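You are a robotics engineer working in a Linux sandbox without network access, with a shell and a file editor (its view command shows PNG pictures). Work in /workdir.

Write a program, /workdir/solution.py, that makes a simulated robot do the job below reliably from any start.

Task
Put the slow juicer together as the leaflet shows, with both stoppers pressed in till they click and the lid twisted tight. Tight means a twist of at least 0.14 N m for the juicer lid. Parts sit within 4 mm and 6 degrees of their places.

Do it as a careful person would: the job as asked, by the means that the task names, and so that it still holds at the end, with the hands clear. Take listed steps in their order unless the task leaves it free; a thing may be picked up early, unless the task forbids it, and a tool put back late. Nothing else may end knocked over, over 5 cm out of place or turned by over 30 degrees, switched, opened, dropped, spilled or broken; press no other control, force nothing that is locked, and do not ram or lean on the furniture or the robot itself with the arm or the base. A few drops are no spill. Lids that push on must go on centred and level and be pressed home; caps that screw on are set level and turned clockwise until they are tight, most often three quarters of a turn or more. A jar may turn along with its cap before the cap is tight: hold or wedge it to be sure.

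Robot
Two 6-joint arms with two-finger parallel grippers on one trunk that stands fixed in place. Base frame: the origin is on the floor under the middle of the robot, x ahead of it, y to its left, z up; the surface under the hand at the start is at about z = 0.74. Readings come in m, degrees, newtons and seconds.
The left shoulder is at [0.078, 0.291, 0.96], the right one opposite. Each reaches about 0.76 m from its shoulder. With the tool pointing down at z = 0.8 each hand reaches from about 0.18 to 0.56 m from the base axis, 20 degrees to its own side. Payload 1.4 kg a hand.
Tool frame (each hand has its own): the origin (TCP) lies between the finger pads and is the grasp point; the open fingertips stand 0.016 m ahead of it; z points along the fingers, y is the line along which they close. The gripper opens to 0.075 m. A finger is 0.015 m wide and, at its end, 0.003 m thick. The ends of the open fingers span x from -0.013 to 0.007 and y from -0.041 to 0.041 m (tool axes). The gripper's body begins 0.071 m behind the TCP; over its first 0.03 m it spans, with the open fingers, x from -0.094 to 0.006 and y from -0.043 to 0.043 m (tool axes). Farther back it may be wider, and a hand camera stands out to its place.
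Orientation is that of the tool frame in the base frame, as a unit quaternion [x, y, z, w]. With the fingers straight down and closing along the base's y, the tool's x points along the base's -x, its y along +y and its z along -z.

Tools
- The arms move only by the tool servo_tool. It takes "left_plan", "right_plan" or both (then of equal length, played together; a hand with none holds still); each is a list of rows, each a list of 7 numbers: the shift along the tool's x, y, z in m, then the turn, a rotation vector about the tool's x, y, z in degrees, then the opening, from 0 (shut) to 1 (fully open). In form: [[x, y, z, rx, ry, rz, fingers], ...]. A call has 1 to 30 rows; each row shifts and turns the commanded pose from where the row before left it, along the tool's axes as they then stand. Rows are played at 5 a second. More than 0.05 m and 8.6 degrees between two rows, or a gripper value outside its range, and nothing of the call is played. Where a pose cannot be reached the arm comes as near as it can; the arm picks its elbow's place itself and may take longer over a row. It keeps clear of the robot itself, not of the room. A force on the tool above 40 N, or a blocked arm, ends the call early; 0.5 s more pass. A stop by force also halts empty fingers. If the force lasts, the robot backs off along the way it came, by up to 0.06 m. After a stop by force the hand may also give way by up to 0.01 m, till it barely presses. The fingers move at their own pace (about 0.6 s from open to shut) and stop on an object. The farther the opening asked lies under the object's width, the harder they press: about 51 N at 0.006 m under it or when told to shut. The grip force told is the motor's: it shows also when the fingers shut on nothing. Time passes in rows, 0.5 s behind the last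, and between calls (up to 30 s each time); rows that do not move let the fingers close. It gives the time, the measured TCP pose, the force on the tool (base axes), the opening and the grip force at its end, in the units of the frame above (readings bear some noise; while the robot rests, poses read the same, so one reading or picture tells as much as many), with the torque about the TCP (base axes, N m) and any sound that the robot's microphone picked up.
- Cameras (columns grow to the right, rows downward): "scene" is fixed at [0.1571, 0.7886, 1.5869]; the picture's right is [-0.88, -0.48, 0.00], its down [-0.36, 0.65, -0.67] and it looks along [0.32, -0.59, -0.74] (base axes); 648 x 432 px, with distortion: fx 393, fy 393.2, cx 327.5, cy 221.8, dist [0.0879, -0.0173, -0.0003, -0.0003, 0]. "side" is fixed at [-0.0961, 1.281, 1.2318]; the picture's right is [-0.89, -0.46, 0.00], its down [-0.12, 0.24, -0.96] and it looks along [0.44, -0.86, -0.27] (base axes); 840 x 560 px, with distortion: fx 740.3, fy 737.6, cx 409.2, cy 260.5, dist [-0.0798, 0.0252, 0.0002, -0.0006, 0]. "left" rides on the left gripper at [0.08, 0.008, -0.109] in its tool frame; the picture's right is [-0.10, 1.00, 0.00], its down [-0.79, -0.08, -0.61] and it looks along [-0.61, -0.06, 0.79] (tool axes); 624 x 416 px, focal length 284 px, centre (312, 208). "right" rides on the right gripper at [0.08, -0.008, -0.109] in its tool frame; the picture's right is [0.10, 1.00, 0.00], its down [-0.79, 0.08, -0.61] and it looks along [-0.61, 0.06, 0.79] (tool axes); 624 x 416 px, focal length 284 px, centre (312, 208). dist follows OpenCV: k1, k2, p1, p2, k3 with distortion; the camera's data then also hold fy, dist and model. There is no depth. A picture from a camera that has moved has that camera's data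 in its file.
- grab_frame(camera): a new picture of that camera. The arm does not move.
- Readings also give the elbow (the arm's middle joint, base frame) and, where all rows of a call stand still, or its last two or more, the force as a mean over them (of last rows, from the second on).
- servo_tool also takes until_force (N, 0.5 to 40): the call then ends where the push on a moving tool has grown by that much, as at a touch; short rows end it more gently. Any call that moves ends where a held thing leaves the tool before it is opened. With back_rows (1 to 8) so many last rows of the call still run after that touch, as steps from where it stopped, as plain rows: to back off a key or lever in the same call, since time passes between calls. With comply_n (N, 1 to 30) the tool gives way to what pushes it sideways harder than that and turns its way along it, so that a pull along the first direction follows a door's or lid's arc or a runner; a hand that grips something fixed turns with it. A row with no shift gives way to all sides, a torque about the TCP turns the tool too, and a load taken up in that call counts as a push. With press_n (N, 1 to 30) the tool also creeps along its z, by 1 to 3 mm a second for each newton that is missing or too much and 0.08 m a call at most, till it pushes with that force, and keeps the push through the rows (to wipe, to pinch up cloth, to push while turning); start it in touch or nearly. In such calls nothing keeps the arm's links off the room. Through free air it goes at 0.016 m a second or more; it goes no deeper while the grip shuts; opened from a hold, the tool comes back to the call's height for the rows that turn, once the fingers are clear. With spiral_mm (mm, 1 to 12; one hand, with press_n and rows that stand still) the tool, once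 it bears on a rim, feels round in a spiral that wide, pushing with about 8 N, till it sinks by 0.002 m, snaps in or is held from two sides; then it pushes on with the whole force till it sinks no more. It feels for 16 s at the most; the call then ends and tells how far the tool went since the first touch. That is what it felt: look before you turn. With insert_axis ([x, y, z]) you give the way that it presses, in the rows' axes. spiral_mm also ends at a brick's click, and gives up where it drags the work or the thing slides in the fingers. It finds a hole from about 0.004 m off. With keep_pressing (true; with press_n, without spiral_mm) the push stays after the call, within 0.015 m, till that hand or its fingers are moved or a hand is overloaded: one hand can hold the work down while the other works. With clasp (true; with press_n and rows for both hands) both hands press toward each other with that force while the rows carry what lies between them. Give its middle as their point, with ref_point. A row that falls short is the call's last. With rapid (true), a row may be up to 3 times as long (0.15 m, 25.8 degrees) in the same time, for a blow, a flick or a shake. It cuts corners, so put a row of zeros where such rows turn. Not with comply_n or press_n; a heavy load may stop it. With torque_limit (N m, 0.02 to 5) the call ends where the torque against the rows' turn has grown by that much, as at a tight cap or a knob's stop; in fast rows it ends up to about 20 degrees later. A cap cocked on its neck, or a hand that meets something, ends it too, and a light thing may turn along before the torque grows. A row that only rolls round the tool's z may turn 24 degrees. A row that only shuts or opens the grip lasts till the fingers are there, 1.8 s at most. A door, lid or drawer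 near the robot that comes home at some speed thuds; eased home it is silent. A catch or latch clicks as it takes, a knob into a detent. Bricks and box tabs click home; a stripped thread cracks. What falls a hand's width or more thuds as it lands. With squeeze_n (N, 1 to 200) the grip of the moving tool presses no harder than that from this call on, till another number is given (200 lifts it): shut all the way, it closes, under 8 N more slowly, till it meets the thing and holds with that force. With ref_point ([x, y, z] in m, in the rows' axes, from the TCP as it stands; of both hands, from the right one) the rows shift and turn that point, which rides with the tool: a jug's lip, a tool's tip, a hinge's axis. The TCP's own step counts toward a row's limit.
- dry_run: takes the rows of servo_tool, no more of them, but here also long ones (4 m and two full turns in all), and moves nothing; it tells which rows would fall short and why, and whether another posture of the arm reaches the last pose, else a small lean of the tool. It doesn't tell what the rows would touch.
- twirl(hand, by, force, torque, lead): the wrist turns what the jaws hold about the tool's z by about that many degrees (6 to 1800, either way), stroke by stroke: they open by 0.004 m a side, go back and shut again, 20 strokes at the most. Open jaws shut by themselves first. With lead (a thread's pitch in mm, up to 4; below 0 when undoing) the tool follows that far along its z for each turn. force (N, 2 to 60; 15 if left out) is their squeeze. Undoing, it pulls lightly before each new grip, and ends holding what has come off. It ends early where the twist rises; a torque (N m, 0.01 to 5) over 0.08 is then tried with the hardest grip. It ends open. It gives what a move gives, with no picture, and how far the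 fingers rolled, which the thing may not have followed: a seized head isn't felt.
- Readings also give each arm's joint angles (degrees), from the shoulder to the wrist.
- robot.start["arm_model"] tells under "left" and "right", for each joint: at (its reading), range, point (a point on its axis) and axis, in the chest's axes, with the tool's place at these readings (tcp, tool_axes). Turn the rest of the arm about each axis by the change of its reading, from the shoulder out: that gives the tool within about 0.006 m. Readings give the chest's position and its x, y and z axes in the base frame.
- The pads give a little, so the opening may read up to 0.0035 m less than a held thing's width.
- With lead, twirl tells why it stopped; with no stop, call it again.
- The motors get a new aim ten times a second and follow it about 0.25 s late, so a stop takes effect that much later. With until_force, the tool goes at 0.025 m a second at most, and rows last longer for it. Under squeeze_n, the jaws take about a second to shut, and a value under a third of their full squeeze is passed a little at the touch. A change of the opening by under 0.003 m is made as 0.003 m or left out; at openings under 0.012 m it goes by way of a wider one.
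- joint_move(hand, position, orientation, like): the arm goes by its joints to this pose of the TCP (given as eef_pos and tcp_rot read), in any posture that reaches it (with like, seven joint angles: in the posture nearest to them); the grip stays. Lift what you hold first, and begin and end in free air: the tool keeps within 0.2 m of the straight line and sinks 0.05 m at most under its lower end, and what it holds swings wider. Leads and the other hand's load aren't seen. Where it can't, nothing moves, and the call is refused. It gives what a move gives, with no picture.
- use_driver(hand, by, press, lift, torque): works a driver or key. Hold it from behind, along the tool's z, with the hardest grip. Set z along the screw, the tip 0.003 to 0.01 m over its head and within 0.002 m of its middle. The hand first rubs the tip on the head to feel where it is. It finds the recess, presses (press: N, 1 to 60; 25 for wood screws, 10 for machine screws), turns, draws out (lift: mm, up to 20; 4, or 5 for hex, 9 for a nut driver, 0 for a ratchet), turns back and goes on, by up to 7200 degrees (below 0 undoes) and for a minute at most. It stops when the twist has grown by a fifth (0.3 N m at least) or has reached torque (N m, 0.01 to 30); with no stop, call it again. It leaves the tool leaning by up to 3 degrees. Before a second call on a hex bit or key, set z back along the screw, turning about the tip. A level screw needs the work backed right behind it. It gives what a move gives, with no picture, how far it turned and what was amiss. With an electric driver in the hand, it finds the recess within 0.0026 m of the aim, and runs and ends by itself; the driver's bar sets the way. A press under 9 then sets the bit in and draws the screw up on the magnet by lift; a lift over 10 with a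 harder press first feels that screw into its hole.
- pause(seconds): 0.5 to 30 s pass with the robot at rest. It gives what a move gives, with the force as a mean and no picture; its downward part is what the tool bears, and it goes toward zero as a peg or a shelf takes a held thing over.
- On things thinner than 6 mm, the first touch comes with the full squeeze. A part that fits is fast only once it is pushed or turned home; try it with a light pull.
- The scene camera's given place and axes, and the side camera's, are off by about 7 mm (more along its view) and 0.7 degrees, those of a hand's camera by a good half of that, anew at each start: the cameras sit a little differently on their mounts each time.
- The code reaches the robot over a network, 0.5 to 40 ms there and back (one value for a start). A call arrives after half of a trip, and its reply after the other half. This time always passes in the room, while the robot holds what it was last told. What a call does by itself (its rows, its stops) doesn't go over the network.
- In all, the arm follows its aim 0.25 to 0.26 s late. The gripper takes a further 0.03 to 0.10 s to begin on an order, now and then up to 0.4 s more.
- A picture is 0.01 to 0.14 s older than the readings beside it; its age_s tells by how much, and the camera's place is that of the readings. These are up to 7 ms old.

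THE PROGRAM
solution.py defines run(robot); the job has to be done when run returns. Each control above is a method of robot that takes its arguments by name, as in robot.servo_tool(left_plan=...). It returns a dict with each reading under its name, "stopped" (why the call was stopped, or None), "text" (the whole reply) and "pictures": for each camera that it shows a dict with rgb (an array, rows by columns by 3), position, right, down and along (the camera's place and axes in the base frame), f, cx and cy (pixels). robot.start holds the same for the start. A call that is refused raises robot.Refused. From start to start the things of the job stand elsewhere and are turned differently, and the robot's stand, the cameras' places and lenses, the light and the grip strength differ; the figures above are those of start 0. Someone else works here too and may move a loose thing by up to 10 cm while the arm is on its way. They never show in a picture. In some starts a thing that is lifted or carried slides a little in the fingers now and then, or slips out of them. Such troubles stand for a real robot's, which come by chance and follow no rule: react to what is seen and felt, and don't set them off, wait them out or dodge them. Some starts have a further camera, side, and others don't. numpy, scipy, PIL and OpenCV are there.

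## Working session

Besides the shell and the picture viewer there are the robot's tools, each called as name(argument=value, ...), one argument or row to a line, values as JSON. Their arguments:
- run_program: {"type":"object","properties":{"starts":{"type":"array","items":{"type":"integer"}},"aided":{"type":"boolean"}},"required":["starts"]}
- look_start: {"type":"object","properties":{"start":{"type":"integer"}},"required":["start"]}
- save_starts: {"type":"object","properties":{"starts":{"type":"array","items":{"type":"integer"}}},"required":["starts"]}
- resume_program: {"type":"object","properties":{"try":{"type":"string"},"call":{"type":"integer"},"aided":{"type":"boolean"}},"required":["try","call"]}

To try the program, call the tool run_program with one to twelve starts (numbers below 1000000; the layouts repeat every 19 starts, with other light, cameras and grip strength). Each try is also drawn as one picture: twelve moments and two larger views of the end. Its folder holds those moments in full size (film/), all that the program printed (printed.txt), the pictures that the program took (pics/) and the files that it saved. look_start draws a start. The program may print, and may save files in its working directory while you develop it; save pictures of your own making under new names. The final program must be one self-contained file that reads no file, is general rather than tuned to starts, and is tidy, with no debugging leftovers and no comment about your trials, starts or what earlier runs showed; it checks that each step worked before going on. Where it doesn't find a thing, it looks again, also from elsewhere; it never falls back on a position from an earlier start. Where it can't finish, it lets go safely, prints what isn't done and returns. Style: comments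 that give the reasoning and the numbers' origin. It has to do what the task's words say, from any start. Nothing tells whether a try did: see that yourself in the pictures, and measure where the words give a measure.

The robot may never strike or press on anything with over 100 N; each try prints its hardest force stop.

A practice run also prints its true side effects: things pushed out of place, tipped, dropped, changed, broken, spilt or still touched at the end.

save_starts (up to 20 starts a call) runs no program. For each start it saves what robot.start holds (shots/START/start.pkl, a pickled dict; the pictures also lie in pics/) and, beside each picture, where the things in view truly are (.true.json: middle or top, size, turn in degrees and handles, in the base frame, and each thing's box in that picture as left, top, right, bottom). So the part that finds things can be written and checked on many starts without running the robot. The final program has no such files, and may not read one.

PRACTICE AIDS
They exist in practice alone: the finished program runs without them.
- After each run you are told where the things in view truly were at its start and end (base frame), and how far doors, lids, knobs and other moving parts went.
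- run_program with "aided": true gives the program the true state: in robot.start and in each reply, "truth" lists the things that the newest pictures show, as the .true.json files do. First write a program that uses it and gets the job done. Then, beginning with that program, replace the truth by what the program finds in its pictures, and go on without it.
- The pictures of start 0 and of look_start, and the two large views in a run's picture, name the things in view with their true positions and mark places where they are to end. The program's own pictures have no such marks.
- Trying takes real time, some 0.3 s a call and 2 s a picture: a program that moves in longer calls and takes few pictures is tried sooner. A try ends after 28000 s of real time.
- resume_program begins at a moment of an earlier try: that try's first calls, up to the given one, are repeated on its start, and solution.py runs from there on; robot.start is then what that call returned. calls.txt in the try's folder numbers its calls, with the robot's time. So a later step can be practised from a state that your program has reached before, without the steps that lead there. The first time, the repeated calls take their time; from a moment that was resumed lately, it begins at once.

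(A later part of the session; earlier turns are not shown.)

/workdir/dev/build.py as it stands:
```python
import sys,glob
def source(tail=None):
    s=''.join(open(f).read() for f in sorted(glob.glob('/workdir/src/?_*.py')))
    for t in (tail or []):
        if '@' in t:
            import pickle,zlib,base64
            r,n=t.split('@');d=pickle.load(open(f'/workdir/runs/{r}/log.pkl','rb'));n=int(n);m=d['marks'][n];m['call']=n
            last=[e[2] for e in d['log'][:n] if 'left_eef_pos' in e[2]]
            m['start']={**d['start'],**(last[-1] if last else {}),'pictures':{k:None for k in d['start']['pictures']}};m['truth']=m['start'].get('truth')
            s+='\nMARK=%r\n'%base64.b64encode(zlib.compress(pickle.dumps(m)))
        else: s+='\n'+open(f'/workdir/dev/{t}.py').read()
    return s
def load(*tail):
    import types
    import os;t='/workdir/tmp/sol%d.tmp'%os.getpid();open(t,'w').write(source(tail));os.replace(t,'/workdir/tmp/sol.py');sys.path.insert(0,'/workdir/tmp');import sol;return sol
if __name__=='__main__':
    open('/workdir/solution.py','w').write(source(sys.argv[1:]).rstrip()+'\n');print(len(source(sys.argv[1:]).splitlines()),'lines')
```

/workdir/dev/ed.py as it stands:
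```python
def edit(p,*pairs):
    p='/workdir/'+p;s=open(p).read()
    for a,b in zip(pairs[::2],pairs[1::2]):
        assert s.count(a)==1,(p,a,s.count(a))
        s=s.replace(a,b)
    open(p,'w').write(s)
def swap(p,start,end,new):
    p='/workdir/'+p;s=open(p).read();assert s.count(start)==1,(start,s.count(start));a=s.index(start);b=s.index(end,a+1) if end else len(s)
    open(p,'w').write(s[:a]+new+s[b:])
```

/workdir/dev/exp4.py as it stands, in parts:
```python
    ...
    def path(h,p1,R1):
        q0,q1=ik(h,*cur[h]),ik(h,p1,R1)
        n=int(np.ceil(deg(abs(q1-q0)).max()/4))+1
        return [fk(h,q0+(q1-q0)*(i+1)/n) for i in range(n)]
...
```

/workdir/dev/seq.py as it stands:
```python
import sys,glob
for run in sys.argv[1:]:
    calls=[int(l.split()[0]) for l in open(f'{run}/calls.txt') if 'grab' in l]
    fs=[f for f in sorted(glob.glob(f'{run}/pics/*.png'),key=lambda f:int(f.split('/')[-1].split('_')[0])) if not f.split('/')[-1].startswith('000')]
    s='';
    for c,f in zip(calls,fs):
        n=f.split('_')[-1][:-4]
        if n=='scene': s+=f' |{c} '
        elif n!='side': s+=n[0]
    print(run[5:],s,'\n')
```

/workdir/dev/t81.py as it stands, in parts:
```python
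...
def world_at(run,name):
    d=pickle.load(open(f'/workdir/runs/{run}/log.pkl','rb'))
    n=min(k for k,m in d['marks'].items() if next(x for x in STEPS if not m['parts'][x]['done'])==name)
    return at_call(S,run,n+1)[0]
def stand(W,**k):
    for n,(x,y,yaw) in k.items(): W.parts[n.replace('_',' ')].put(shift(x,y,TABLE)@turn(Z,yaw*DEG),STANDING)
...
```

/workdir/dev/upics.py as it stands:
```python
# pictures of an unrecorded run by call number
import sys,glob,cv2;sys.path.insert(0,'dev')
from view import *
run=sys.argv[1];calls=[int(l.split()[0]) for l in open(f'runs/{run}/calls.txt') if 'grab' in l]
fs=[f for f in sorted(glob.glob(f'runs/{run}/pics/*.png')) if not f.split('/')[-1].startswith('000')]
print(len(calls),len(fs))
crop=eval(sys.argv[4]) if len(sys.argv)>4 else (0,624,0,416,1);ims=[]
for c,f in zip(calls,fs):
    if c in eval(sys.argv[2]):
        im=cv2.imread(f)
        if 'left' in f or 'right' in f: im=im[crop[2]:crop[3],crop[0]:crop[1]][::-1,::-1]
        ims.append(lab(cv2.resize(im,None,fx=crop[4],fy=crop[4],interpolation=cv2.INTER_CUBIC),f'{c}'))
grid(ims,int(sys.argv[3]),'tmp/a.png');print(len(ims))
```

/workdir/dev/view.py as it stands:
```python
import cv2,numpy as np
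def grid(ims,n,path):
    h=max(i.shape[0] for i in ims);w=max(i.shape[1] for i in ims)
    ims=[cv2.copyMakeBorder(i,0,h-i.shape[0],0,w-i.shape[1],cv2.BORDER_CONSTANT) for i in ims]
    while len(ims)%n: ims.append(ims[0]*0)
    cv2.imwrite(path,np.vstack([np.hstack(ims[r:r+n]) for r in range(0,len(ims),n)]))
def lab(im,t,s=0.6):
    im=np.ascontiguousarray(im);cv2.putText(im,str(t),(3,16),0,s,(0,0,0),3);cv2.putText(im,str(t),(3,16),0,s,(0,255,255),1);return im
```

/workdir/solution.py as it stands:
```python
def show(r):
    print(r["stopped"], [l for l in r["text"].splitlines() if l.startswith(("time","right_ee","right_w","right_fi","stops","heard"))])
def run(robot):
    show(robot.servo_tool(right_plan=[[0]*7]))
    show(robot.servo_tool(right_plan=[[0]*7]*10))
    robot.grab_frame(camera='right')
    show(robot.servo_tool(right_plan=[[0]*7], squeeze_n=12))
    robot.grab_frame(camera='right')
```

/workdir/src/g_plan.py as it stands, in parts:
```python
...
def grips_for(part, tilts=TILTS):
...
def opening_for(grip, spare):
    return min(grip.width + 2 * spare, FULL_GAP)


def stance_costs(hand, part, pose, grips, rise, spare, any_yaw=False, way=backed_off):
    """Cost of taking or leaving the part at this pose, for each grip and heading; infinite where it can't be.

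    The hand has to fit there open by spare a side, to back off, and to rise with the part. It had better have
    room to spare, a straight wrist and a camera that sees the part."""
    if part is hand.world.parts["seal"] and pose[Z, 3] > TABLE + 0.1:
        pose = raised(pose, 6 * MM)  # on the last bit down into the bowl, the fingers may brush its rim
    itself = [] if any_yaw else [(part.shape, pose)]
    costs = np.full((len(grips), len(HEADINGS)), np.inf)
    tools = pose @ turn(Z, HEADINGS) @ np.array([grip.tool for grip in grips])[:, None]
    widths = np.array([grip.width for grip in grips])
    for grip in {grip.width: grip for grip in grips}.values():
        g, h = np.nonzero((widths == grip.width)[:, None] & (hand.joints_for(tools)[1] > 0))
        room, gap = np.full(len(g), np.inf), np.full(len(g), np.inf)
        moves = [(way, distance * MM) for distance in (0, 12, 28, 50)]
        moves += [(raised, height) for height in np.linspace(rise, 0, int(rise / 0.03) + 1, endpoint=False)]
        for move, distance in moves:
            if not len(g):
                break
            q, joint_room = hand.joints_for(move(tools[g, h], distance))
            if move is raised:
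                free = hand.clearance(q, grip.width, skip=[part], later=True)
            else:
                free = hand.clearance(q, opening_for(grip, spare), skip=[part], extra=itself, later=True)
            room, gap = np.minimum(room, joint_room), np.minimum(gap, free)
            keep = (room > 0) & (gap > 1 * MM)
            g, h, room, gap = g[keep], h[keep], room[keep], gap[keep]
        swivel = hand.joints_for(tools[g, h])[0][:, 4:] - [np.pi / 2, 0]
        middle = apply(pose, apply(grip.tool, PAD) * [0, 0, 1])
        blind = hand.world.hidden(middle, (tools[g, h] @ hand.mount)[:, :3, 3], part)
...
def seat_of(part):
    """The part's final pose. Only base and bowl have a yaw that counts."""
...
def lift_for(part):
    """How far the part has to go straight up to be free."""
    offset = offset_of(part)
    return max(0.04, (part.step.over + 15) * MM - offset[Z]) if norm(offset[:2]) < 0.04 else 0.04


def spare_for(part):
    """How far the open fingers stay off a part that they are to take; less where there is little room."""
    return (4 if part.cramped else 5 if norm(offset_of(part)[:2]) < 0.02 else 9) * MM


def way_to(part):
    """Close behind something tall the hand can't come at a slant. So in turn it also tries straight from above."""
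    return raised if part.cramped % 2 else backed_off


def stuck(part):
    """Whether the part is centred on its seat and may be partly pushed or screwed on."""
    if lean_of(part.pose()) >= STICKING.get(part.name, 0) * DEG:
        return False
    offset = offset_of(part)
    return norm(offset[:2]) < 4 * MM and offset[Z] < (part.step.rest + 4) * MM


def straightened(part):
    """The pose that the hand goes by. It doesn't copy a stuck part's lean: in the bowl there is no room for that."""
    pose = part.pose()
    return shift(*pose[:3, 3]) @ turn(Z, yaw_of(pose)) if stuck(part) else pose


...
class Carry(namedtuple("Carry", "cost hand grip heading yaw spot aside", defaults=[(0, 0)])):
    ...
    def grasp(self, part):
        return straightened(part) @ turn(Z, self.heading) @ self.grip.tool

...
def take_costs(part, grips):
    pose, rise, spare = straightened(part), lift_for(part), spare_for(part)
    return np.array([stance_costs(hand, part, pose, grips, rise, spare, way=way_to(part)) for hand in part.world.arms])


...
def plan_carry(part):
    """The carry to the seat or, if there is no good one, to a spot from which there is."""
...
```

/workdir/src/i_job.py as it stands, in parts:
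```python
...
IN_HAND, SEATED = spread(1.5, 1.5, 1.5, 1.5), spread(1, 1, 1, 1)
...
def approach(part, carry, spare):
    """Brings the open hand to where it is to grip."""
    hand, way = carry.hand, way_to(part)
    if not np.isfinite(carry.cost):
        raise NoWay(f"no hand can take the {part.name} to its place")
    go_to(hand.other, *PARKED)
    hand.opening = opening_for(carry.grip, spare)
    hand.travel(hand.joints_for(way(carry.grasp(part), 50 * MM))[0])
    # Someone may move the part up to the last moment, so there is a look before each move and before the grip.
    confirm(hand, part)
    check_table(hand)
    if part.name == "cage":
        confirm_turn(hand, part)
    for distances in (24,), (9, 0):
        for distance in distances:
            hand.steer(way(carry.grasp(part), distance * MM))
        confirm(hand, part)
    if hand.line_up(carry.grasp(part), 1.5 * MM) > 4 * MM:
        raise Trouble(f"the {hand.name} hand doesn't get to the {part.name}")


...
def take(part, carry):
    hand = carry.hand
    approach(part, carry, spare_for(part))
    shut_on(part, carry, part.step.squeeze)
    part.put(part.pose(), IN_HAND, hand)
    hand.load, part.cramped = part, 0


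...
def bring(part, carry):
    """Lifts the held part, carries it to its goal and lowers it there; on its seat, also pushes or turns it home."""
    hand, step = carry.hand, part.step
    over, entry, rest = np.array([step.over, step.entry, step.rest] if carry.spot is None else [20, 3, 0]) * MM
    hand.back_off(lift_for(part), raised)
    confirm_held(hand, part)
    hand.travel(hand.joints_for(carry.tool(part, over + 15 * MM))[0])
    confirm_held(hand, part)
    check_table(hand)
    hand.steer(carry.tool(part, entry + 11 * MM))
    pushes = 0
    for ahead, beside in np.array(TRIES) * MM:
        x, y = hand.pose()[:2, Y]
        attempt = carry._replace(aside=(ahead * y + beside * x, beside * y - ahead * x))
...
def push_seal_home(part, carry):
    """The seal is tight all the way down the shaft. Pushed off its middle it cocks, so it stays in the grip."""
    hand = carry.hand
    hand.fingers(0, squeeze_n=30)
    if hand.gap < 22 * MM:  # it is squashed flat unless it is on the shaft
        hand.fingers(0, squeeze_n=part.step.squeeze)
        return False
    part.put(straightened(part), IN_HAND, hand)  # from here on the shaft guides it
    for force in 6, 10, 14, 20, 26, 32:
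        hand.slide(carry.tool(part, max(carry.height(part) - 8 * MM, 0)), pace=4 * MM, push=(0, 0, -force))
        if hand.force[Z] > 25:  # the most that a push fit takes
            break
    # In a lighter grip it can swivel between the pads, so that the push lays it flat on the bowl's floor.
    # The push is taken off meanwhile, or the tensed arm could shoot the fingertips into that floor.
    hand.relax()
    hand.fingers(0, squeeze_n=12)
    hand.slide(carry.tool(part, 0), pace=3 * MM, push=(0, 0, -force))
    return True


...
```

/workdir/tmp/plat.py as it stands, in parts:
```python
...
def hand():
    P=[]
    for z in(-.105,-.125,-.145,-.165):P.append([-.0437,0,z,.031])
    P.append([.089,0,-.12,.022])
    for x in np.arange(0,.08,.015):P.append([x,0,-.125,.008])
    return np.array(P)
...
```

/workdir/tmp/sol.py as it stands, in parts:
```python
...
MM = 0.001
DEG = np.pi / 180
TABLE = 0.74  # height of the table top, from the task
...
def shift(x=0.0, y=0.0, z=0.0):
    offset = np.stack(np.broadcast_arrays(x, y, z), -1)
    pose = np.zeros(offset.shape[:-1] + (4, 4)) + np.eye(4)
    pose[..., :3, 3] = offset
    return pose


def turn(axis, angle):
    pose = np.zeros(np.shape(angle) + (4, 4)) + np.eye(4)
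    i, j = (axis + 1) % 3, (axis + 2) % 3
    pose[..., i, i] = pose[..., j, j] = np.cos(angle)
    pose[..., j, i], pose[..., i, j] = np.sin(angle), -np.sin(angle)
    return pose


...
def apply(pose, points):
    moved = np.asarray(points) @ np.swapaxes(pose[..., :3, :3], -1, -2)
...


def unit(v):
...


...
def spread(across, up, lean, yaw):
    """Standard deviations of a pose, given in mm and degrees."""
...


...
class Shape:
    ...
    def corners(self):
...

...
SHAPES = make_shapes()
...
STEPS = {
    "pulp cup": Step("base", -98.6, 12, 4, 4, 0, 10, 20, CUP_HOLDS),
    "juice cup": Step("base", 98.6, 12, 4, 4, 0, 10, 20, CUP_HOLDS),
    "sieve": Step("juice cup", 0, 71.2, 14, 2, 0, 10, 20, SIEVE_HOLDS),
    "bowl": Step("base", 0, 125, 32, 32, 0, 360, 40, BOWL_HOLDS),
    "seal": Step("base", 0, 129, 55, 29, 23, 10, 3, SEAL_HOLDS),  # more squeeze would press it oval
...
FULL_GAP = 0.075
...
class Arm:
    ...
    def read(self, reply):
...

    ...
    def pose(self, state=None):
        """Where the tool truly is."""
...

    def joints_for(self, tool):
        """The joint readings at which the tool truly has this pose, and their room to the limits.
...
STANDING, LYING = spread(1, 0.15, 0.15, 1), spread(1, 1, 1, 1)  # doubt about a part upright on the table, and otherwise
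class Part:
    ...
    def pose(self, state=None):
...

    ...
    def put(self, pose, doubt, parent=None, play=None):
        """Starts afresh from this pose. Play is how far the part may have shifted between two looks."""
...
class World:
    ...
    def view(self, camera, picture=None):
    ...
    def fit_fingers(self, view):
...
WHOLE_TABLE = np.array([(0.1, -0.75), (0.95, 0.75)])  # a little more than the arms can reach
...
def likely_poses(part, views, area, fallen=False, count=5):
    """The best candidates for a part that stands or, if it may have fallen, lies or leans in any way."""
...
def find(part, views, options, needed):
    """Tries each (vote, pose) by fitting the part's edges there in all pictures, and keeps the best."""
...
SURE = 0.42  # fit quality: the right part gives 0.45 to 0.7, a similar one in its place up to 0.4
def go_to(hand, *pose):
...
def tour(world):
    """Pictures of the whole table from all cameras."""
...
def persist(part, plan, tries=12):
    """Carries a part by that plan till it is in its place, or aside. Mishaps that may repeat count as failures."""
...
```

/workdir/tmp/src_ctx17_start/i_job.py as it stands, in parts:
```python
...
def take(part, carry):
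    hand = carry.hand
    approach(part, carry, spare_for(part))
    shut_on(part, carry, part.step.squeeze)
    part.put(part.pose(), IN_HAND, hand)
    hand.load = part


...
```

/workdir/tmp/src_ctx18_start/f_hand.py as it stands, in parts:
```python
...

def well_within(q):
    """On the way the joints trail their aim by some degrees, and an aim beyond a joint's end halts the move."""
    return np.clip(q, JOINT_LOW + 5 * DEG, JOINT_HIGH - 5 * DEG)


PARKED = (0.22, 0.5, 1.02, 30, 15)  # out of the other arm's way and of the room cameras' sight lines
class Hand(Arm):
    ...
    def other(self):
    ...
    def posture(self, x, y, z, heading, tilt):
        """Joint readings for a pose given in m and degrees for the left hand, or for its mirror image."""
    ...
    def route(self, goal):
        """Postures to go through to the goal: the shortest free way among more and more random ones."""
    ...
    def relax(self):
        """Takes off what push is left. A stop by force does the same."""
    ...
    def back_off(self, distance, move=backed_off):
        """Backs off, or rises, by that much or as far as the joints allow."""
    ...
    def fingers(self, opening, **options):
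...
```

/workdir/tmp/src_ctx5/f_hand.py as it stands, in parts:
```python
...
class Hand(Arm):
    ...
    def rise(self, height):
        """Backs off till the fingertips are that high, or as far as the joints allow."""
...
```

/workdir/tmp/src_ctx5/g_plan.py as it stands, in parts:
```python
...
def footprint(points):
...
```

resume_program(
  try="088_start287",
  call=222,
)

```text
start 287: the program ran to its end; ended at 301 s after 5 calls; force stops 0; side effects: jc bowl is still touched; jc seal is still touched; picture: runs/092_start287/film.png
truly, at the start (base frame, m): juicer base middle [0.427, -0.013, 0.818], turned 178.0 degrees; juice cup middle [0.338, -0.319, 0.783], turned -7.0 degrees; pulp cup middle [0.233, 0.068, 0.783], turned -161.0 degrees; cup sieve middle [0.394, -0.155, 0.752], turned 126.0 degrees; juicer bowl middle [0.57, 0.186, 0.769], turned 164.0 degrees; shaft seal middle [0.232, -0.115, 0.744], turned 64.0 degrees; wiper cage middle [0.371, 0.178, 0.773], turned -109.0 degrees; juicing screen middle [0.257, 0.319, 0.779], turned 79.0 degrees; auger middle [0.222, -0.224, 0.784], turned -154.0 degrees; hopper middle [0.415, -0.494, 0.762], turned 29.0 degrees; pusher middle [0.529, -0.512, 0.788], turned 108.0 degrees; spout stopper middle [0.289, -0.456, 0.75], turned 8.0 degrees; spout stopper middle [0.24, -0.374, 0.75], turned 159.0 degrees; juicer lid middle [0.456, -0.285, 0.792], turned -169.0 degrees; juicer leaflet middle [0.71, -0.307, 0.873], turned -91.0 degrees
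truly, at the end (base frame, m): juicer base middle [0.427, -0.013, 0.818], turned 178.0 degrees; juice cup middle [0.33, -0.008, 0.795], turned 11.0 degrees; pulp cup middle [0.526, -0.017, 0.795], turned 169.0 degrees; cup sieve middle [0.33, -0.009, 0.836], turned 133.0 degrees; juicer bowl middle [0.428, -0.013, 0.894], turned 177.0 degrees; shaft seal middle [0.427, -0.013, 0.873], turned 39.0 degrees; wiper cage middle [0.371, 0.178, 0.773], turned -109.0 degrees; juicing screen middle [0.257, 0.319, 0.779], turned 79.0 degrees; auger middle [0.222, -0.224, 0.784], turned -154.0 degrees; hopper middle [0.415, -0.494, 0.762], turned 29.0 degrees; pusher middle [0.529, -0.512, 0.788], turned 108.0 degrees; spout stopper middle [0.289, -0.456, 0.75], turned 8.0 degrees; spout stopper middle [0.24, -0.374, 0.75], turned 159.0 degrees; juicer lid middle [0.456, -0.285, 0.792], turned -169.0 degrees; juicer leaflet middle [0.71, -0.307, 0.873], turned -91.0 degrees
None ['time: 297.6', 'right_eef_pos: [0.4194, -0.015, 0.8815]', 'right_wrist_force: [-2.2, -1.2, 23.7]', 'right_finger_gap: 0.026', 'right_finger_force: 27.0']
None ['time: 300.1', 'right_eef_pos: [0.4194, -0.015, 0.8815]', 'right_wrist_force: [-1.1, -1.3, 24.0]', 'right_finger_gap: 0.026', 'right_finger_force: 26.5']
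None ['time: 300.8', 'right_eef_pos: [0.4187, -0.0149, 0.8806]', 'right_wrist_force: [-0.5, -1.7, 23.6]', 'right_finger_gap: 0.026', 'right_finger_force: 14.1']
```

```bash
cd /workdir && python3 - <<'EOF'
import sys;sys.path.insert(0,'dev')
from ed import *
edit('src/i_job.py',
'''    # The push is taken off meanwhile, or the tensed arm could shoot the fingertips into that floor.
    hand.relax()
''','''    # The push is taken off meanwhile, as the tensed arm would jump if the grip gave. A third is left after each go.
    for _ in range(2):
        hand.relax()
''',
'hand, way = carry.hand, way_to(part)','hand, (way, _) = carry.hand, ways_for(part)',
'hand.load, part.cramped = part, 0','hand.load = part',
'''    hand.back_off(lift_for(part), raised)
''','''    hand.back_off(lift_for(part), ways_for(part)[1])
    part.cramped = 0
''')
edit('src/f_hand.py','''def well_within(q):''','''def drawn_out(pose, distance):
    """Up and away from the robot, at 45 degrees."""
    return shift(*unit(np.array([1, 0, 1])) * distance) @ pose


def well_within(q):''')
swap('src/g_plan.py','def way_to(part):','def stuck(part):','''def ways_for(part):
    """How the hand comes to a part, and how it leaves with it.

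    Close behind something tall it can't come at a slant, and by the slab's edge it can't rise. So where no grip has
    fitted, every other try goes straight down and up, or by the slab in and out."""
    if part.cramped % 2 == 0:
        return backed_off, raised
    by_slab = apply(part.pose(), part.shape.skin)[:, X].min() < SHAPES["stand"].corners[:, X].max() + 15 * MM
    return (drawn_out, drawn_out) if by_slab else (raised, raised)


''')
edit('src/g_plan.py',
'any_yaw=False, way=backed_off):','any_yaw=False, ways=(backed_off, raised)):',
'''        moves = [(way, distance * MM) for distance in (0, 12, 28, 50)]
        moves += [(raised, height) for height in np.linspace(rise, 0, int(rise / 0.03) + 1, endpoint=False)]
        for move, distance in moves:
''','''        moves = [(False, distance * MM) for distance in (0, 12, 28, 50)]
        moves += [(True, height) for height in np.linspace(rise, 0, int(rise / 0.03) + 1, endpoint=False)]
        for loaded, distance in moves:
''',
'''hand.joints_for(move(tools[g, h], distance))
            if move is raised:
''','''hand.joints_for(ways[loaded](tools[g, h], distance))
            if loaded:
''',
'''    pose, rise, spare = straightened(part), lift_for(part), spare_for(part)
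    return np.array([stance_costs(hand, part, pose, grips, rise, spare, way=way_to(part)) for hand in part.world.arms])
''','''    pose, rise, spare, ways = straightened(part), lift_for(part), spare_for(part), ways_for(part)
    return np.array([stance_costs(hand, part, pose, grips, rise, spare, ways=ways) for hand in part.world.arms])
''')
EOF
cat > dev/t106.py <<'EOF'
exec(open('/workdir/dev/t81.py').read().split("if __name__")[0])
print(SHAPES['stand'].corners[:,0].max())
for name,xs in ('seal',(.145,.157,.167,.18)),('juice stopper',(.155,.17)),('auger',(.18,.19)):
  for x in xs:
    W=world_at('069_start214',name)
    stand(W,**{name:(x,0.011,0)})
    p=W.parts[name];r=[]
    for f,c in (0,0),(2,1),(3,2),(4,3):
        p.failures=f;p.cramped=c
        r.append(int(np.isfinite(take_costs(p,grips_for(p))).sum()))
    p.failures=2;p.cramped=1
    cc=plan_carry(p);print(name,x,r,cc.cost,cc.heading/DEG,cc.spot is None,end=' ')
    if np.isfinite(cc.cost):
        h=cc.hand;h.opening=opening_for(cc.grip,.004);h.gap=h.opening;h.other.q=h.other.posture(*PARKED);t0=time.time()
        try: print(len(h.route(h.joints_for(ways_for(p)[0](cc.grasp(p),.05))[0])),time.time()-t0)
        except NoWay as e: print(e,time.time()-t0)
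    else: print()
EOF
python3 dev/t106.py; sed -n 214,224p runs/088_start290/calls.txt | tr '\n' ';'
cat > dev/exp22.py <<'EOF'
# from a failed try 088_start290: sets the world up anew and goes on with the seal
def run(robot):
    pics={}
    for c in 'scene','side','left','right': pics.update(robot.grab_frame(camera=c)['pictures'])
    robot.start['pictures']=pics
    W=World(robot)
    for h in W.arms: h.fingers(FULL_GAP)
    for h in W.arms: W.fit_fingers(W.view(h.name))
    at={'base':(.49,.11,1),'hopper':(.512,-.36,0),'screen':(.243,.396,0),'pusher':(.53,-.256,0),'auger':(.274,-.27,0),'lid':(.453,-.114,0),
        'pulp stopper':(.314,.161,0),'juice stopper':(.401,.002,0),'seal':(.167,.011,0),'cage':(.304,.252,-89)}
    P=lambda n:shift(*at[n][:2],TABLE)@turn(Z,at[n][2]*DEG)
    W.base.put(P('base'),spread(5,.15,.15,3),play=STANDING)
    W.table=footprint(np.array([(.19,-.03,0),(.2,.43,0),(.62,.36,0),(.55,-.4,0),(.28,-.42,0)]))
    for n in list(STEPS)[:4]:
        p=W.parts[n];p.put(seat_of(p),SEATED,W.parts[p.step.support]);p.done=True
    views=tour(W)
    for n in at:
        print(n,find(W.parts[n],views,[(0,P(n))],.3),W.parts[n].pose()[:3,3].round(3))
        if not W.parts[n].known: W.parts[n].put(P(n),spread(4,.15,.15,3),play=STANDING)
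    p=W.parts['leaflet'];print(find(p,views,likely_poses(p,views,WHOLE_TABLE),SURE))
    def plan(p):
        c=plan_carry(p);print(p.name,p.failures,p.cramped,c.cost,c.hand.name,c.spot is None,p.pose()[:3,3].round(3));return c
    global move
    m=move
    def move(*a):
        try: m(*a)
        except Trouble as e: print('!!',e);raise
    try: persist(W.parts['seal'],plan)
    except Trouble as e: print(e)
    print(W.parts['seal'].done)
    for h in W.arms: go_to(h,*PARKED)
EOF
python3 dev/build.py exp22
```

```text
0.175
seal 0.145 [0, 0, 0, 0] inf 0.0 True 
seal 0.157 [0, 0, 0, 0] inf 0.0 True 
seal 0.167 [0, 10, 0, 6] 15.223623300846887 0.0 False 1 0.014515399932861328
seal 0.18 [0, 70, 0, 66] 13.007164857599324 0.0 False 1 0.014544248580932617
juice stopper 0.155 [0, 0, 0, 0] inf 0.0 True 
juice stopper 0.17 [0, 13, 0, 9] 14.674718342212206 0.0 False 1 0.014412641525268555
auger 0.18 [0, 0, 0, 0] inf 0.0 True 
auger 0.19 [40, 45, 49, 50] 8.927442626607293 0.0 False 1 0.01214742660522461
214 291.9 s servo_tool;215 293.7 s servo_tool;216 295.0 s servo_tool;217 295.0 s grab_frame;218 296.7 s servo_tool;219 298.3 s servo_tool;220 299.2 s servo_tool;221 300.9 s servo_tool;222 304.3 s servo_tool;223 304.4 s grab_frame;224 310.3 s servo_tool;2383 lines
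```

resume_program(
  try="088_start290",
  call=327,
)

```text
start 290: the program ran to its end; ended at 941 s after 240 calls; force stops 0; side effects: none; picture: runs/093_start290/film.png
truly, at the start (base frame, m): juicer base middle [0.49, 0.11, 0.818], turned 1.0 degrees; juice cup middle [0.311, -0.396, 0.783], turned 150.0 degrees; pulp cup middle [0.204, 0.214, 0.783], turned -94.0 degrees; cup sieve middle [0.27, 0.073, 0.752], turned -157.0 degrees; juicer bowl middle [0.554, 0.325, 0.769], turned 171.0 degrees; shaft seal middle [0.2, -0.026, 0.744], turned 122.0 degrees; wiper cage middle [0.304, 0.252, 0.773], turned -89.0 degrees; juicing screen middle [0.243, 0.396, 0.779], turned -152.0 degrees; auger middle [0.274, -0.27, 0.784], turned 81.0 degrees; hopper middle [0.512, -0.36, 0.762], turned -1.0 degrees; pusher middle [0.53, -0.256, 0.788], turned 153.0 degrees; spout stopper middle [0.314, 0.161, 0.75], turned -65.0 degrees; spout stopper middle [0.401, 0.002, 0.75], turned 139.0 degrees; juicer lid middle [0.453, -0.114, 0.792], turned -4.0 degrees
truly, at the end (base frame, m): juicer base middle [0.49, 0.11, 0.818], turned 1.0 degrees; juice cup middle [0.589, 0.111, 0.795], turned 171.0 degrees; pulp cup middle [0.391, 0.109, 0.795], turned 134.0 degrees; cup sieve middle [0.59, 0.111, 0.836], turned -108.0 degrees; juicer bowl middle [0.49, 0.109, 0.894], turned 1.0 degrees; shaft seal middle [0.489, 0.11, 0.873], turned 120.0 degrees; wiper cage middle [0.304, 0.252, 0.773], turned -89.0 degrees; juicing screen middle [0.243, 0.396, 0.779], turned -152.0 degrees; auger middle [0.274, -0.27, 0.784], turned 81.0 degrees; hopper middle [0.512, -0.36, 0.762], turned -1.0 degrees; pusher middle [0.53, -0.256, 0.788], turned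 153.0 degrees; spout stopper middle [0.314, 0.161, 0.75], turned -65.0 degrees; spout stopper middle [0.401, 0.002, 0.75], turned 139.0 degrees; juicer lid middle [0.453, -0.114, 0.792], turned -4.0 degrees
base True [0.488 0.109 0.74 ]
hopper True [ 0.511 -0.362  0.74 ]
screen True [0.242 0.396 0.74 ]
pusher True [ 0.53  -0.257  0.74 ]
auger True [ 0.273 -0.271  0.74 ]
lid True [ 0.453 -0.115  0.74 ]
pulp stopper True [0.313 0.162 0.74 ]
juice stopper True [0.401 0.002 0.74 ]
seal True [0.166 0.011 0.74 ]
cage True [0.304 0.253 0.74 ]
True
seal 0 0 inf left True [0.167 0.01  0.74 ]
!! no hand can take the seal to its place
seal 1 0 inf left True [0.167 0.01  0.74 ]
!! no hand can take the seal to its place
seal 2 1 15.21059206903372 right False [0.167 0.01  0.74 ]
!! the seal isn't where it was
seal 3 1 16.08376704826212 right False [0.167 0.011 0.741]
seal 3 0 4.752506104854383 left True [ 0.281 -0.098  0.74 ]
True
```

```bash
cd /workdir && python3 dev/build.py && awk 'length>120' solution.py | wc -l && cp solution.py tmp/final_f.py && grep -n "way_to" solution.py; sed -n '/^def push_seal_home/,/^def click/p' solution.py
```

```text
2351 lines
0
def push_seal_home(part, carry):
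    """The seal is tight all the way down the shaft. Pushed off its middle it cocks, so it stays in the grip."""
    hand = carry.hand
    hand.fingers(0, squeeze_n=30)
    if hand.gap < 22 * MM:  # it is squashed flat unless it is on the shaft
        hand.fingers(0, squeeze_n=part.step.squeeze)
        return False
    part.put(straightened(part), IN_HAND, hand)  # from here on the shaft guides it
    for force in 6, 10, 14, 20, 26, 32:
        hand.slide(carry.tool(part, max(carry.height(part) - 8 * MM, 0)), pace=4 * MM, push=(0, 0, -force))
        if hand.force[Z] > 25:  # the most that a push fit takes
            break
    # In a lighter grip it can swivel between the pads, so that the push lays it flat on the bowl's floor.
    # The push is taken off meanwhile, as the tensed arm would jump if the grip gave. A third is left after each go.
    for _ in range(2):
        hand.relax()
    hand.fingers(0, squeeze_n=12)
    hand.slide(carry.tool(part, 0), pace=3 * MM, push=(0, 0, -force))
    return True


def click_stopper(part, carry):
```

run_program(
  starts=[291,292,293,294,295,296],
)

```text
start 291: the program ran to its end; ended at 722 s after 558 calls; force stops 0; side effects: none; picture: runs/094_start291/film.png
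truly, at the start (base frame, m): juicer base middle [0.576, 0.033, 0.818], turned -91.0 degrees; juice cup middle [0.443, -0.534, 0.783], turned -170.0 degrees; pulp cup middle [0.36, 0.111, 0.783], turned -91.0 degrees; cup sieve middle [0.315, -0.059, 0.752], turned -167.0 degrees; juicer bowl middle [0.642, 0.364, 0.769], turned 32.0 degrees; shaft seal middle [0.324, 0.234, 0.744], turned 161.0 degrees; wiper cage middle [0.421, 0.222, 0.773], turned -91.0 degrees; juicing screen middle [0.385, 0.356, 0.779], turned -26.0 degrees; auger middle [0.43, -0.047, 0.784], turned -174.0 degrees; hopper middle [0.658, -0.494, 0.762], turned -163.0 degrees; pusher middle [0.348, -0.333, 0.788], turned -80.0 degrees; spout stopper middle [0.394, 0.045, 0.75], turned 42.0 degrees; spout stopper middle [0.407, -0.367, 0.75], turned -1.0 degrees; juicer lid middle [0.563, -0.188, 0.792], turned -93.0 degrees
truly, at the end (base frame, m): juicer base middle [0.561, 0.067, 0.818], turned -89.0 degrees; juice cup middle [0.562, -0.03, 0.795], turned -79.0 degrees; pulp cup middle [0.56, 0.166, 0.795], turned -120.0 degrees; cup sieve middle [0.563, -0.029, 0.836], turned -156.0 degrees; juicer bowl middle [0.561, 0.068, 0.894], turned -91.0 degrees; wiper cage middle [0.561, 0.067, 0.902], turned -91.0 degrees; juicing screen middle [0.561, 0.067, 0.908], turned -54.0 degrees; auger middle [0.561, 0.068, 0.921], turned 156.0 degrees; hopper middle [0.561, 0.068, 1.027], turned -118.0 degrees; pusher middle [0.562, 0.067, 1.019], turned -40.0 degrees; spout stopper middle [0.56, -0.012, 0.896], turned 9.0 degrees; juicer lid middle [0.561, 0.068, 0.967], turned 107.0 degrees

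start 292: the program ran to its end; ended at 650 s after 520 calls; force stops 0; side effects: none; picture: runs/094_start292/film.png
truly, at the start (base frame, m): juicer base middle [0.555, 0.076, 0.818], turned -99.0 degrees; juice cup middle [0.385, -0.375, 0.783], turned -148.0 degrees; pulp cup middle [0.379, 0.2, 0.783], turned 104.0 degrees; cup sieve middle [0.389, 0.096, 0.752], turned 16.0 degrees; juicer bowl middle [0.597, 0.425, 0.769], turned -113.0 degrees; shaft seal middle [0.431, 0.009, 0.744], turned 71.0 degrees; wiper cage middle [0.363, 0.328, 0.773], turned -107.0 degrees; juicing screen middle [0.372, 0.502, 0.779], turned -151.0 degrees; auger middle [0.409, -0.091, 0.784], turned 83.0 degrees; hopper middle [0.592, -0.372, 0.762], turned -36.0 degrees; pusher middle [0.445, -0.255, 0.788], turned -8.0 degrees; spout stopper middle [0.316, 0.024, 0.75], turned -146.0 degrees; spout stopper middle [0.301, 0.12, 0.75], turned -37.0 degrees; juicer lid middle [0.599, -0.185, 0.792], turned -78.0 degrees
truly, at the end (base frame, m): juicer base middle [0.555, 0.076, 0.818], turned -99.0 degrees; juice cup middle [0.54, -0.02, 0.795], turned -87.0 degrees; pulp cup middle [0.57, 0.172, 0.795], turned 56.0 degrees; cup sieve middle [0.541, -0.021, 0.836], turned 18.0 degrees; juicer bowl middle [0.556, 0.077, 0.894], turned -100.0 degrees; wiper cage middle [0.556, 0.077, 0.902], turned -101.0 degrees; juicing screen middle [0.556, 0.077, 0.908], turned 151.0 degrees; auger middle [0.556, 0.076, 0.922], turned 85.0 degrees; hopper middle [0.556, 0.078, 1.027], turned -4.0 degrees; pusher middle [0.557, 0.077, 1.019], turned 33.0 degrees; spout stopper middle [0.569, 0.156, 0.896], turned -47.0 degrees; juicer lid middle [0.556, 0.077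, 0.967], turned 112.0 degrees

start 293: the program ran to its end; ended at 746 s after 551 calls; force stops 0; side effects: none; picture: runs/094_start293/film.png
truly, at the start (base frame, m): juicer base middle [0.456, 0.019, 0.818], turned -65.0 degrees; juice cup middle [0.344, -0.51, 0.783], turned 75.0 degrees; pulp cup middle [0.259, 0.089, 0.783], turned -17.0 degrees; cup sieve middle [0.255, -0.06, 0.752], turned -23.0 degrees; juicer bowl middle [0.59, 0.328, 0.769], turned -89.0 degrees; shaft seal middle [0.216, 0.021, 0.744], turned 12.0 degrees; wiper cage middle [0.252, 0.265, 0.773], turned 131.0 degrees; juicing screen middle [0.421, 0.32, 0.779], turned 70.0 degrees; auger middle [0.394, -0.393, 0.784], turned -71.0 degrees; hopper middle [0.521, -0.418, 0.762], turned -48.0 degrees; pusher middle [0.249, -0.227, 0.788], turned -7.0 degrees; spout stopper middle [0.184, -0.056, 0.75], turned -20.0 degrees; spout stopper middle [0.225, -0.409, 0.75], turned -111.0 degrees; juicer lid middle [0.414, -0.248, 0.792], turned 77.0 degrees; juicer leaflet middle [0.729, -0.249, 0.873], turned -83.0 degrees
truly, at the end (base frame, m): juicer base middle [0.456, 0.019, 0.818], turned -65.0 degrees; juice cup middle [0.499, -0.069, 0.795], turned -159.0 degrees; pulp cup middle [0.415, 0.107, 0.795], turned -2.0 degrees; cup sieve middle [0.499, -0.069, 0.836], turned 11.0 degrees; juicer bowl middle [0.456, 0.02, 0.894], turned -66.0 degrees; wiper cage middle [0.456, 0.021, 0.902], turned 114.0 degrees; juicing screen middle [0.457, 0.02, 0.908], turned 32.0 degrees; auger middle [0.456, 0.019, 0.922], turned -57.0 degrees; hopper middle [0.456, 0.021, 1.027], turned -3.0 degrees; pusher middle [0.456, 0.02, 1.019], turned 39.0 degrees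; spout stopper middle [0.488, -0.053, 0.896], turned -107.0 degrees; juicer lid middle [0.456, 0.02, 0.967], turned -79.0 degrees

start 294: the program ran to its end; ended at 858 s after 643 calls; force stops 0; side effects: none; picture: runs/094_start294/film.png
truly, at the start (base frame, m): juicer base middle [0.57, -0.01, 0.818], turned -90.0 degrees; juice cup middle [0.56, -0.396, 0.783], turned -105.0 degrees; pulp cup middle [0.751, 0.002, 0.783], turned 51.0 degrees; cup sieve middle [0.416, 0.004, 0.752], turned 71.0 degrees; juicer bowl middle [0.739, 0.33, 0.769], turned 42.0 degrees; shaft seal middle [0.402, -0.34, 0.744], turned -1.0 degrees; wiper cage middle [0.429, 0.241, 0.773], turned -107.0 degrees; juicing screen middle [0.451, 0.371, 0.779], turned -80.0 degrees; auger middle [0.418, -0.12, 0.784], turned 9.0 degrees; hopper middle [0.414, -0.235, 0.762], turned -35.0 degrees; pusher middle [0.369, -0.404, 0.788], turned 49.0 degrees; spout stopper middle [0.454, -0.407, 0.75], turned 59.0 degrees; spout stopper middle [0.539, -0.256, 0.75], turned -150.0 degrees; juicer lid middle [0.656, -0.27, 0.792], turned -6.0 degrees
truly, at the end (base frame, m): juicer base middle [0.554, -0.023, 0.818], turned -96.0 degrees; juice cup middle [0.546, -0.121, 0.795], turned -26.0 degrees; pulp cup middle [0.564, 0.075, 0.795], turned 56.0 degrees; cup sieve middle [0.546, -0.12, 0.836], turned 66.0 degrees; juicer bowl middle [0.555, -0.021, 0.894], turned -97.0 degrees; wiper cage middle [0.554, -0.022, 0.902], turned -97.0 degrees; juicing screen middle [0.555, -0.022, 0.908], turned -126.0 degrees; auger middle [0.555, -0.022, 0.921], turned -28.0 degrees; hopper middle [0.555, -0.021, 1.027], turned -26.0 degrees; pusher middle [0.556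, -0.02, 1.019], turned 142.0 degrees; spout stopper middle [0.565, 0.058, 0.896], turned 101.0 degrees; spout stopper middle [0.545, -0.101, 0.896], turned -97.0 degrees; juicer lid middle [0.555, -0.021, 0.967], turned -153.0 degrees

start 295: the program ran to its end; ended at 868 s after 773 calls; force stops 0; side effects: none; picture: runs/094_start295/film.png
truly, at the start (base frame, m): juicer base middle [0.549, 0.17, 0.818], turned 5.0 degrees; juice cup middle [0.407, -0.197, 0.783], turned -62.0 degrees; pulp cup middle [0.318, 0.246, 0.783], turned -34.0 degrees; cup sieve middle [0.344, 0.061, 0.752], turned -75.0 degrees; juicer bowl middle [0.53, 0.393, 0.769], turned -171.0 degrees; shaft seal middle [0.366, -0.106, 0.744], turned 148.0 degrees; wiper cage middle [0.331, 0.37, 0.773], turned 70.0 degrees; juicing screen middle [0.335, 0.601, 0.779], turned -145.0 degrees; auger middle [0.405, -0.358, 0.784], turned -77.0 degrees; hopper middle [0.548, -0.307, 0.762], turned -163.0 degrees; pusher middle [0.374, -0.03, 0.788], turned -5.0 degrees; spout stopper middle [0.555, 0.052, 0.75], turned -156.0 degrees; spout stopper middle [0.476, 0.017, 0.75], turned 45.0 degrees; juicer lid middle [0.533, -0.142, 0.792], turned 14.0 degrees
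truly, at the end (base frame, m): juicer base middle [0.512, 0.178, 0.818], turned 2.0 degrees; juice cup middle [0.611, 0.182, 0.795], turned -45.0 degrees; pulp cup middle [0.413, 0.173, 0.795], turned -33.0 degrees; cup sieve middle [0.61, 0.181, 0.836], turned -43.0 degrees; juicer bowl middle [0.512, 0.178, 0.894], turned 1.0 degrees; wiper cage middle [0.511, 0.178, 0.902], turned 1.0 degrees; juicing screen middle [0.512, 0.177, 0.908], turned 144.0 degrees; auger middle [0.512, 0.178, 0.921], turned -1.0 degrees; hopper middle [0.512, 0.178, 1.027], turned -98.0 degrees; pusher middle [0.513, 0.178, 1.019], turned 24.0 degrees; spout stopper middle [0.592, 0.179, 0.896], turned -154.0 degrees; spout stopper middle [0.432, 0.176, 0.896], turned 66.0 degrees; juicer lid middle [0.512, 0.178, 0.967], turned -135.0 degrees

start 296: the program ran to its end; ended at 896 s after 611 calls; force stops 0; side effects: none; picture: runs/094_start296/film.png
truly, at the start (base frame, m): juicer base middle [0.501, 0.04, 0.818], turned -89.0 degrees; juice cup middle [0.355, -0.394, 0.783], turned -177.0 degrees; pulp cup middle [0.367, 0.052, 0.783], turned -112.0 degrees; cup sieve middle [0.373, -0.115, 0.752], turned 153.0 degrees; juicer bowl middle [0.577, 0.321, 0.769], turned -111.0 degrees; shaft seal middle [0.282, 0.148, 0.744], turned 118.0 degrees; wiper cage middle [0.342, 0.299, 0.773], turned -119.0 degrees; juicing screen middle [0.376, 0.461, 0.779], turned -4.0 degrees; auger middle [0.301, -0.22, 0.784], turned 60.0 degrees; hopper middle [0.564, -0.391, 0.762], turned 162.0 degrees; pusher middle [0.275, -0.052, 0.788], turned -124.0 degrees; spout stopper middle [0.388, -0.201, 0.75], turned -2.0 degrees; spout stopper middle [0.271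, -0.118, 0.75], turned -99.0 degrees; juicer lid middle [0.541, -0.208, 0.792], turned 24.0 degrees
truly, at the end (base frame, m): juicer base middle [0.501, 0.04, 0.818], turned -89.0 degrees; juice cup middle [0.503, -0.057, 0.795], turned -95.0 degrees; pulp cup middle [0.499, 0.138, 0.795], turned -131.0 degrees; cup sieve middle [0.503, -0.056, 0.836], turned -176.0 degrees; juicer bowl middle [0.501, 0.042, 0.894], turned -90.0 degrees; wiper cage middle [0.501, 0.042, 0.902], turned -90.0 degrees; juicing screen middle [0.502, 0.042, 0.908], turned -65.0 degrees; auger middle [0.501, 0.04, 0.921], turned 86.0 degrees; hopper middle [0.502, 0.042, 1.027], turned -155.0 degrees; spout stopper middle [0.501, 0.122, 0.896], turned -23.0 degrees; spout stopper middle [0.501, -0.038, 0.896], turned -90.0 degrees; juicer lid middle [0.501, 0.042, 0.967], turned -135.0 degrees
Giving up, as the pusher is nowhere to be seen. Not done: pusher
```

```bash
cd /workdir && python3 dev/seq.py runs/094_start29? && python3 dev/upics.py 094_start296 "range(505,575)" 8 "(0,624,0,416,0.33)"; sed -n 505,560p runs/094_start296/calls.txt | awk '{printf "%s:%s%s ",$1,$2,($4=="grab_frame"?"g":"")}'
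```

```text
094_start291  |3 llllllllrrrrrrrrl |41 lllllll |74  |76 lrllll |91 lllr |107 rrrr |120 rrrrrr |139 rrrr |152 rrrl |168 llll |182 llll |202 llll |215 llll |241 lllll |255 llll |279 llll |292 llll |311 llll |324 lllll |351 llll |364 llr |383  |385 lrrrrr |401 rrl |421 llll |434 llllr |493 rrrr |506 rrrl |525 llll |538 lll 

094_start292  |3 llllllllrrrrrrrrl |41 llll |54 lllr |70 rrrr |83 rrrrrr |102 rrrr |115 rrrl |131 lrl |137 llll |150 llll |169 llll |182 llllll |218 lllll |232 llll |255 llll |268 llll |287 llll |300 lllll |325 llll |338 llr |357 rrrr |370 rrl |389 llll |403 lllr |454 rrrr |467 rrrl |485 llll |500 lll 

094_start293  |3 llllllllrrrrrrrrrllll |50 llll |63 lllr |79 rrrr |92 rrrrrl |112  |114 lrllll |129 llll |143 llll |156 llll |175 llll |189 lllr |207 rrrr |220 rrrr |246 rrrrr |260 rrrl |284 llll |297 lllr |317 rrrr |330 rrrrr |358 rrrr |372 rrr |390 rrrr |403 rrl |423 llll |436 lllr |486 rrrr |499 rrrl |518 llll |531 lll 

094_start294  |3 llllllllrrrrrrrrr |41 rrrrrrl |72 llll |85 lllr |101 rrrrrr |121 rrr |129 rrrr |142 rrrrrr |162 rrrr |175 rrrl |191 lllllll |213 lll |221 llll |234 lllr |255 rrrr |268 rrrr |294 rrrrr |308 rrrl |332 llll |345 lllr |365 rrrr |378 rrrrrr |407 rrrr |420 rrrl |436 llll |449 llllr |473 rrrr |486 rrrrr |510 rrrr |523 rrrrr |580 rrrr |593 rrrr |610 rrrr |623 rrr 

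094_start295  |3 llllllllrrrrrrrrr |41  |43 lrrrrllll |77  |79 lrllll |94  |96 lr |100 lrllll |117  |119 lr |123 lrllll |138  |140 lr |144 lrllllll |165  |167 lrllll |180 llll |190  |192 lrl |198  |200 lrllll |215  |217 lrllll |234  |236 lrllll |251  |253 lrllll |271  |273 lr |277 lrllll |293  |295 lr |299 lrllll |320  |322 lr |326 lrllll |341  |343 lr |347 lrllll |375  |377 lrlllll |393  |395 lrllll |420  |422 lrllll |437  |439 lrlllr |461  |463 lrrrrr |478  |480 lrrrrl |498  |500 lrllll |515  |517 lrlllll |541  |543 lrllll |558  |560 lrlll |581  |583 lrlllll |599 lllll |618 llll |631 lllr |681 rrrr |694 rrrl |710 llll |723 llll |740 llll |753 lll 

094_start296  |3 llllllllrrrrrrrrl |41 llll |54 lllr |70  |72 lrrrrr |87 rrrrrr |106 rrrr |119 rrrl |135  |137 lrllll |154  |156 lrllll |179 llll |192 llll |218 lllllll |239 lllll |251  |253 lrlllll |269 llll |293 llll |306 llll |326 llll |340 lllll |361 llll |375 llr |395 rrrr |408 rrrrl |434 llll |447 lllr |497 rrrr |510 rrrl |528 lllrll |550 ll |558 llllllllrrrrrrrrllllllll 

237 237
29
505:644.3 506:645.6 507:645.6g 508:651.3 509:651.3g 510:651.5g 511:651.5g 512:653.4 513:654.5 514:654.5g 515:655.9 516:657.1 517:658.2 518:659.3 519:660.4 520:660.4g 521:661.8 522:662.7 523:664.2 524:664.2g 525:669.7 526:674.1 527:674.1g 528:674.3g 529:674.3g 530:676.2 531:676.2g 532:677.5 533:678.6 534:678.6g 535:679.8 536:681.4 537:683.0 538:683.9 539:685.2 540:687.6 541:687.6g 542:692.1 543:696.8 544:696.8g 545:701.8 546:706.9 547:706.9g 548:712.0 549:712.0g 550:712.2g 551:712.3g 552:719.8 553:719.8g 554:723.9 555:723.9g 556:737.0 557:740.8 558:740.8g 559:740.8g 560:743.8 
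```

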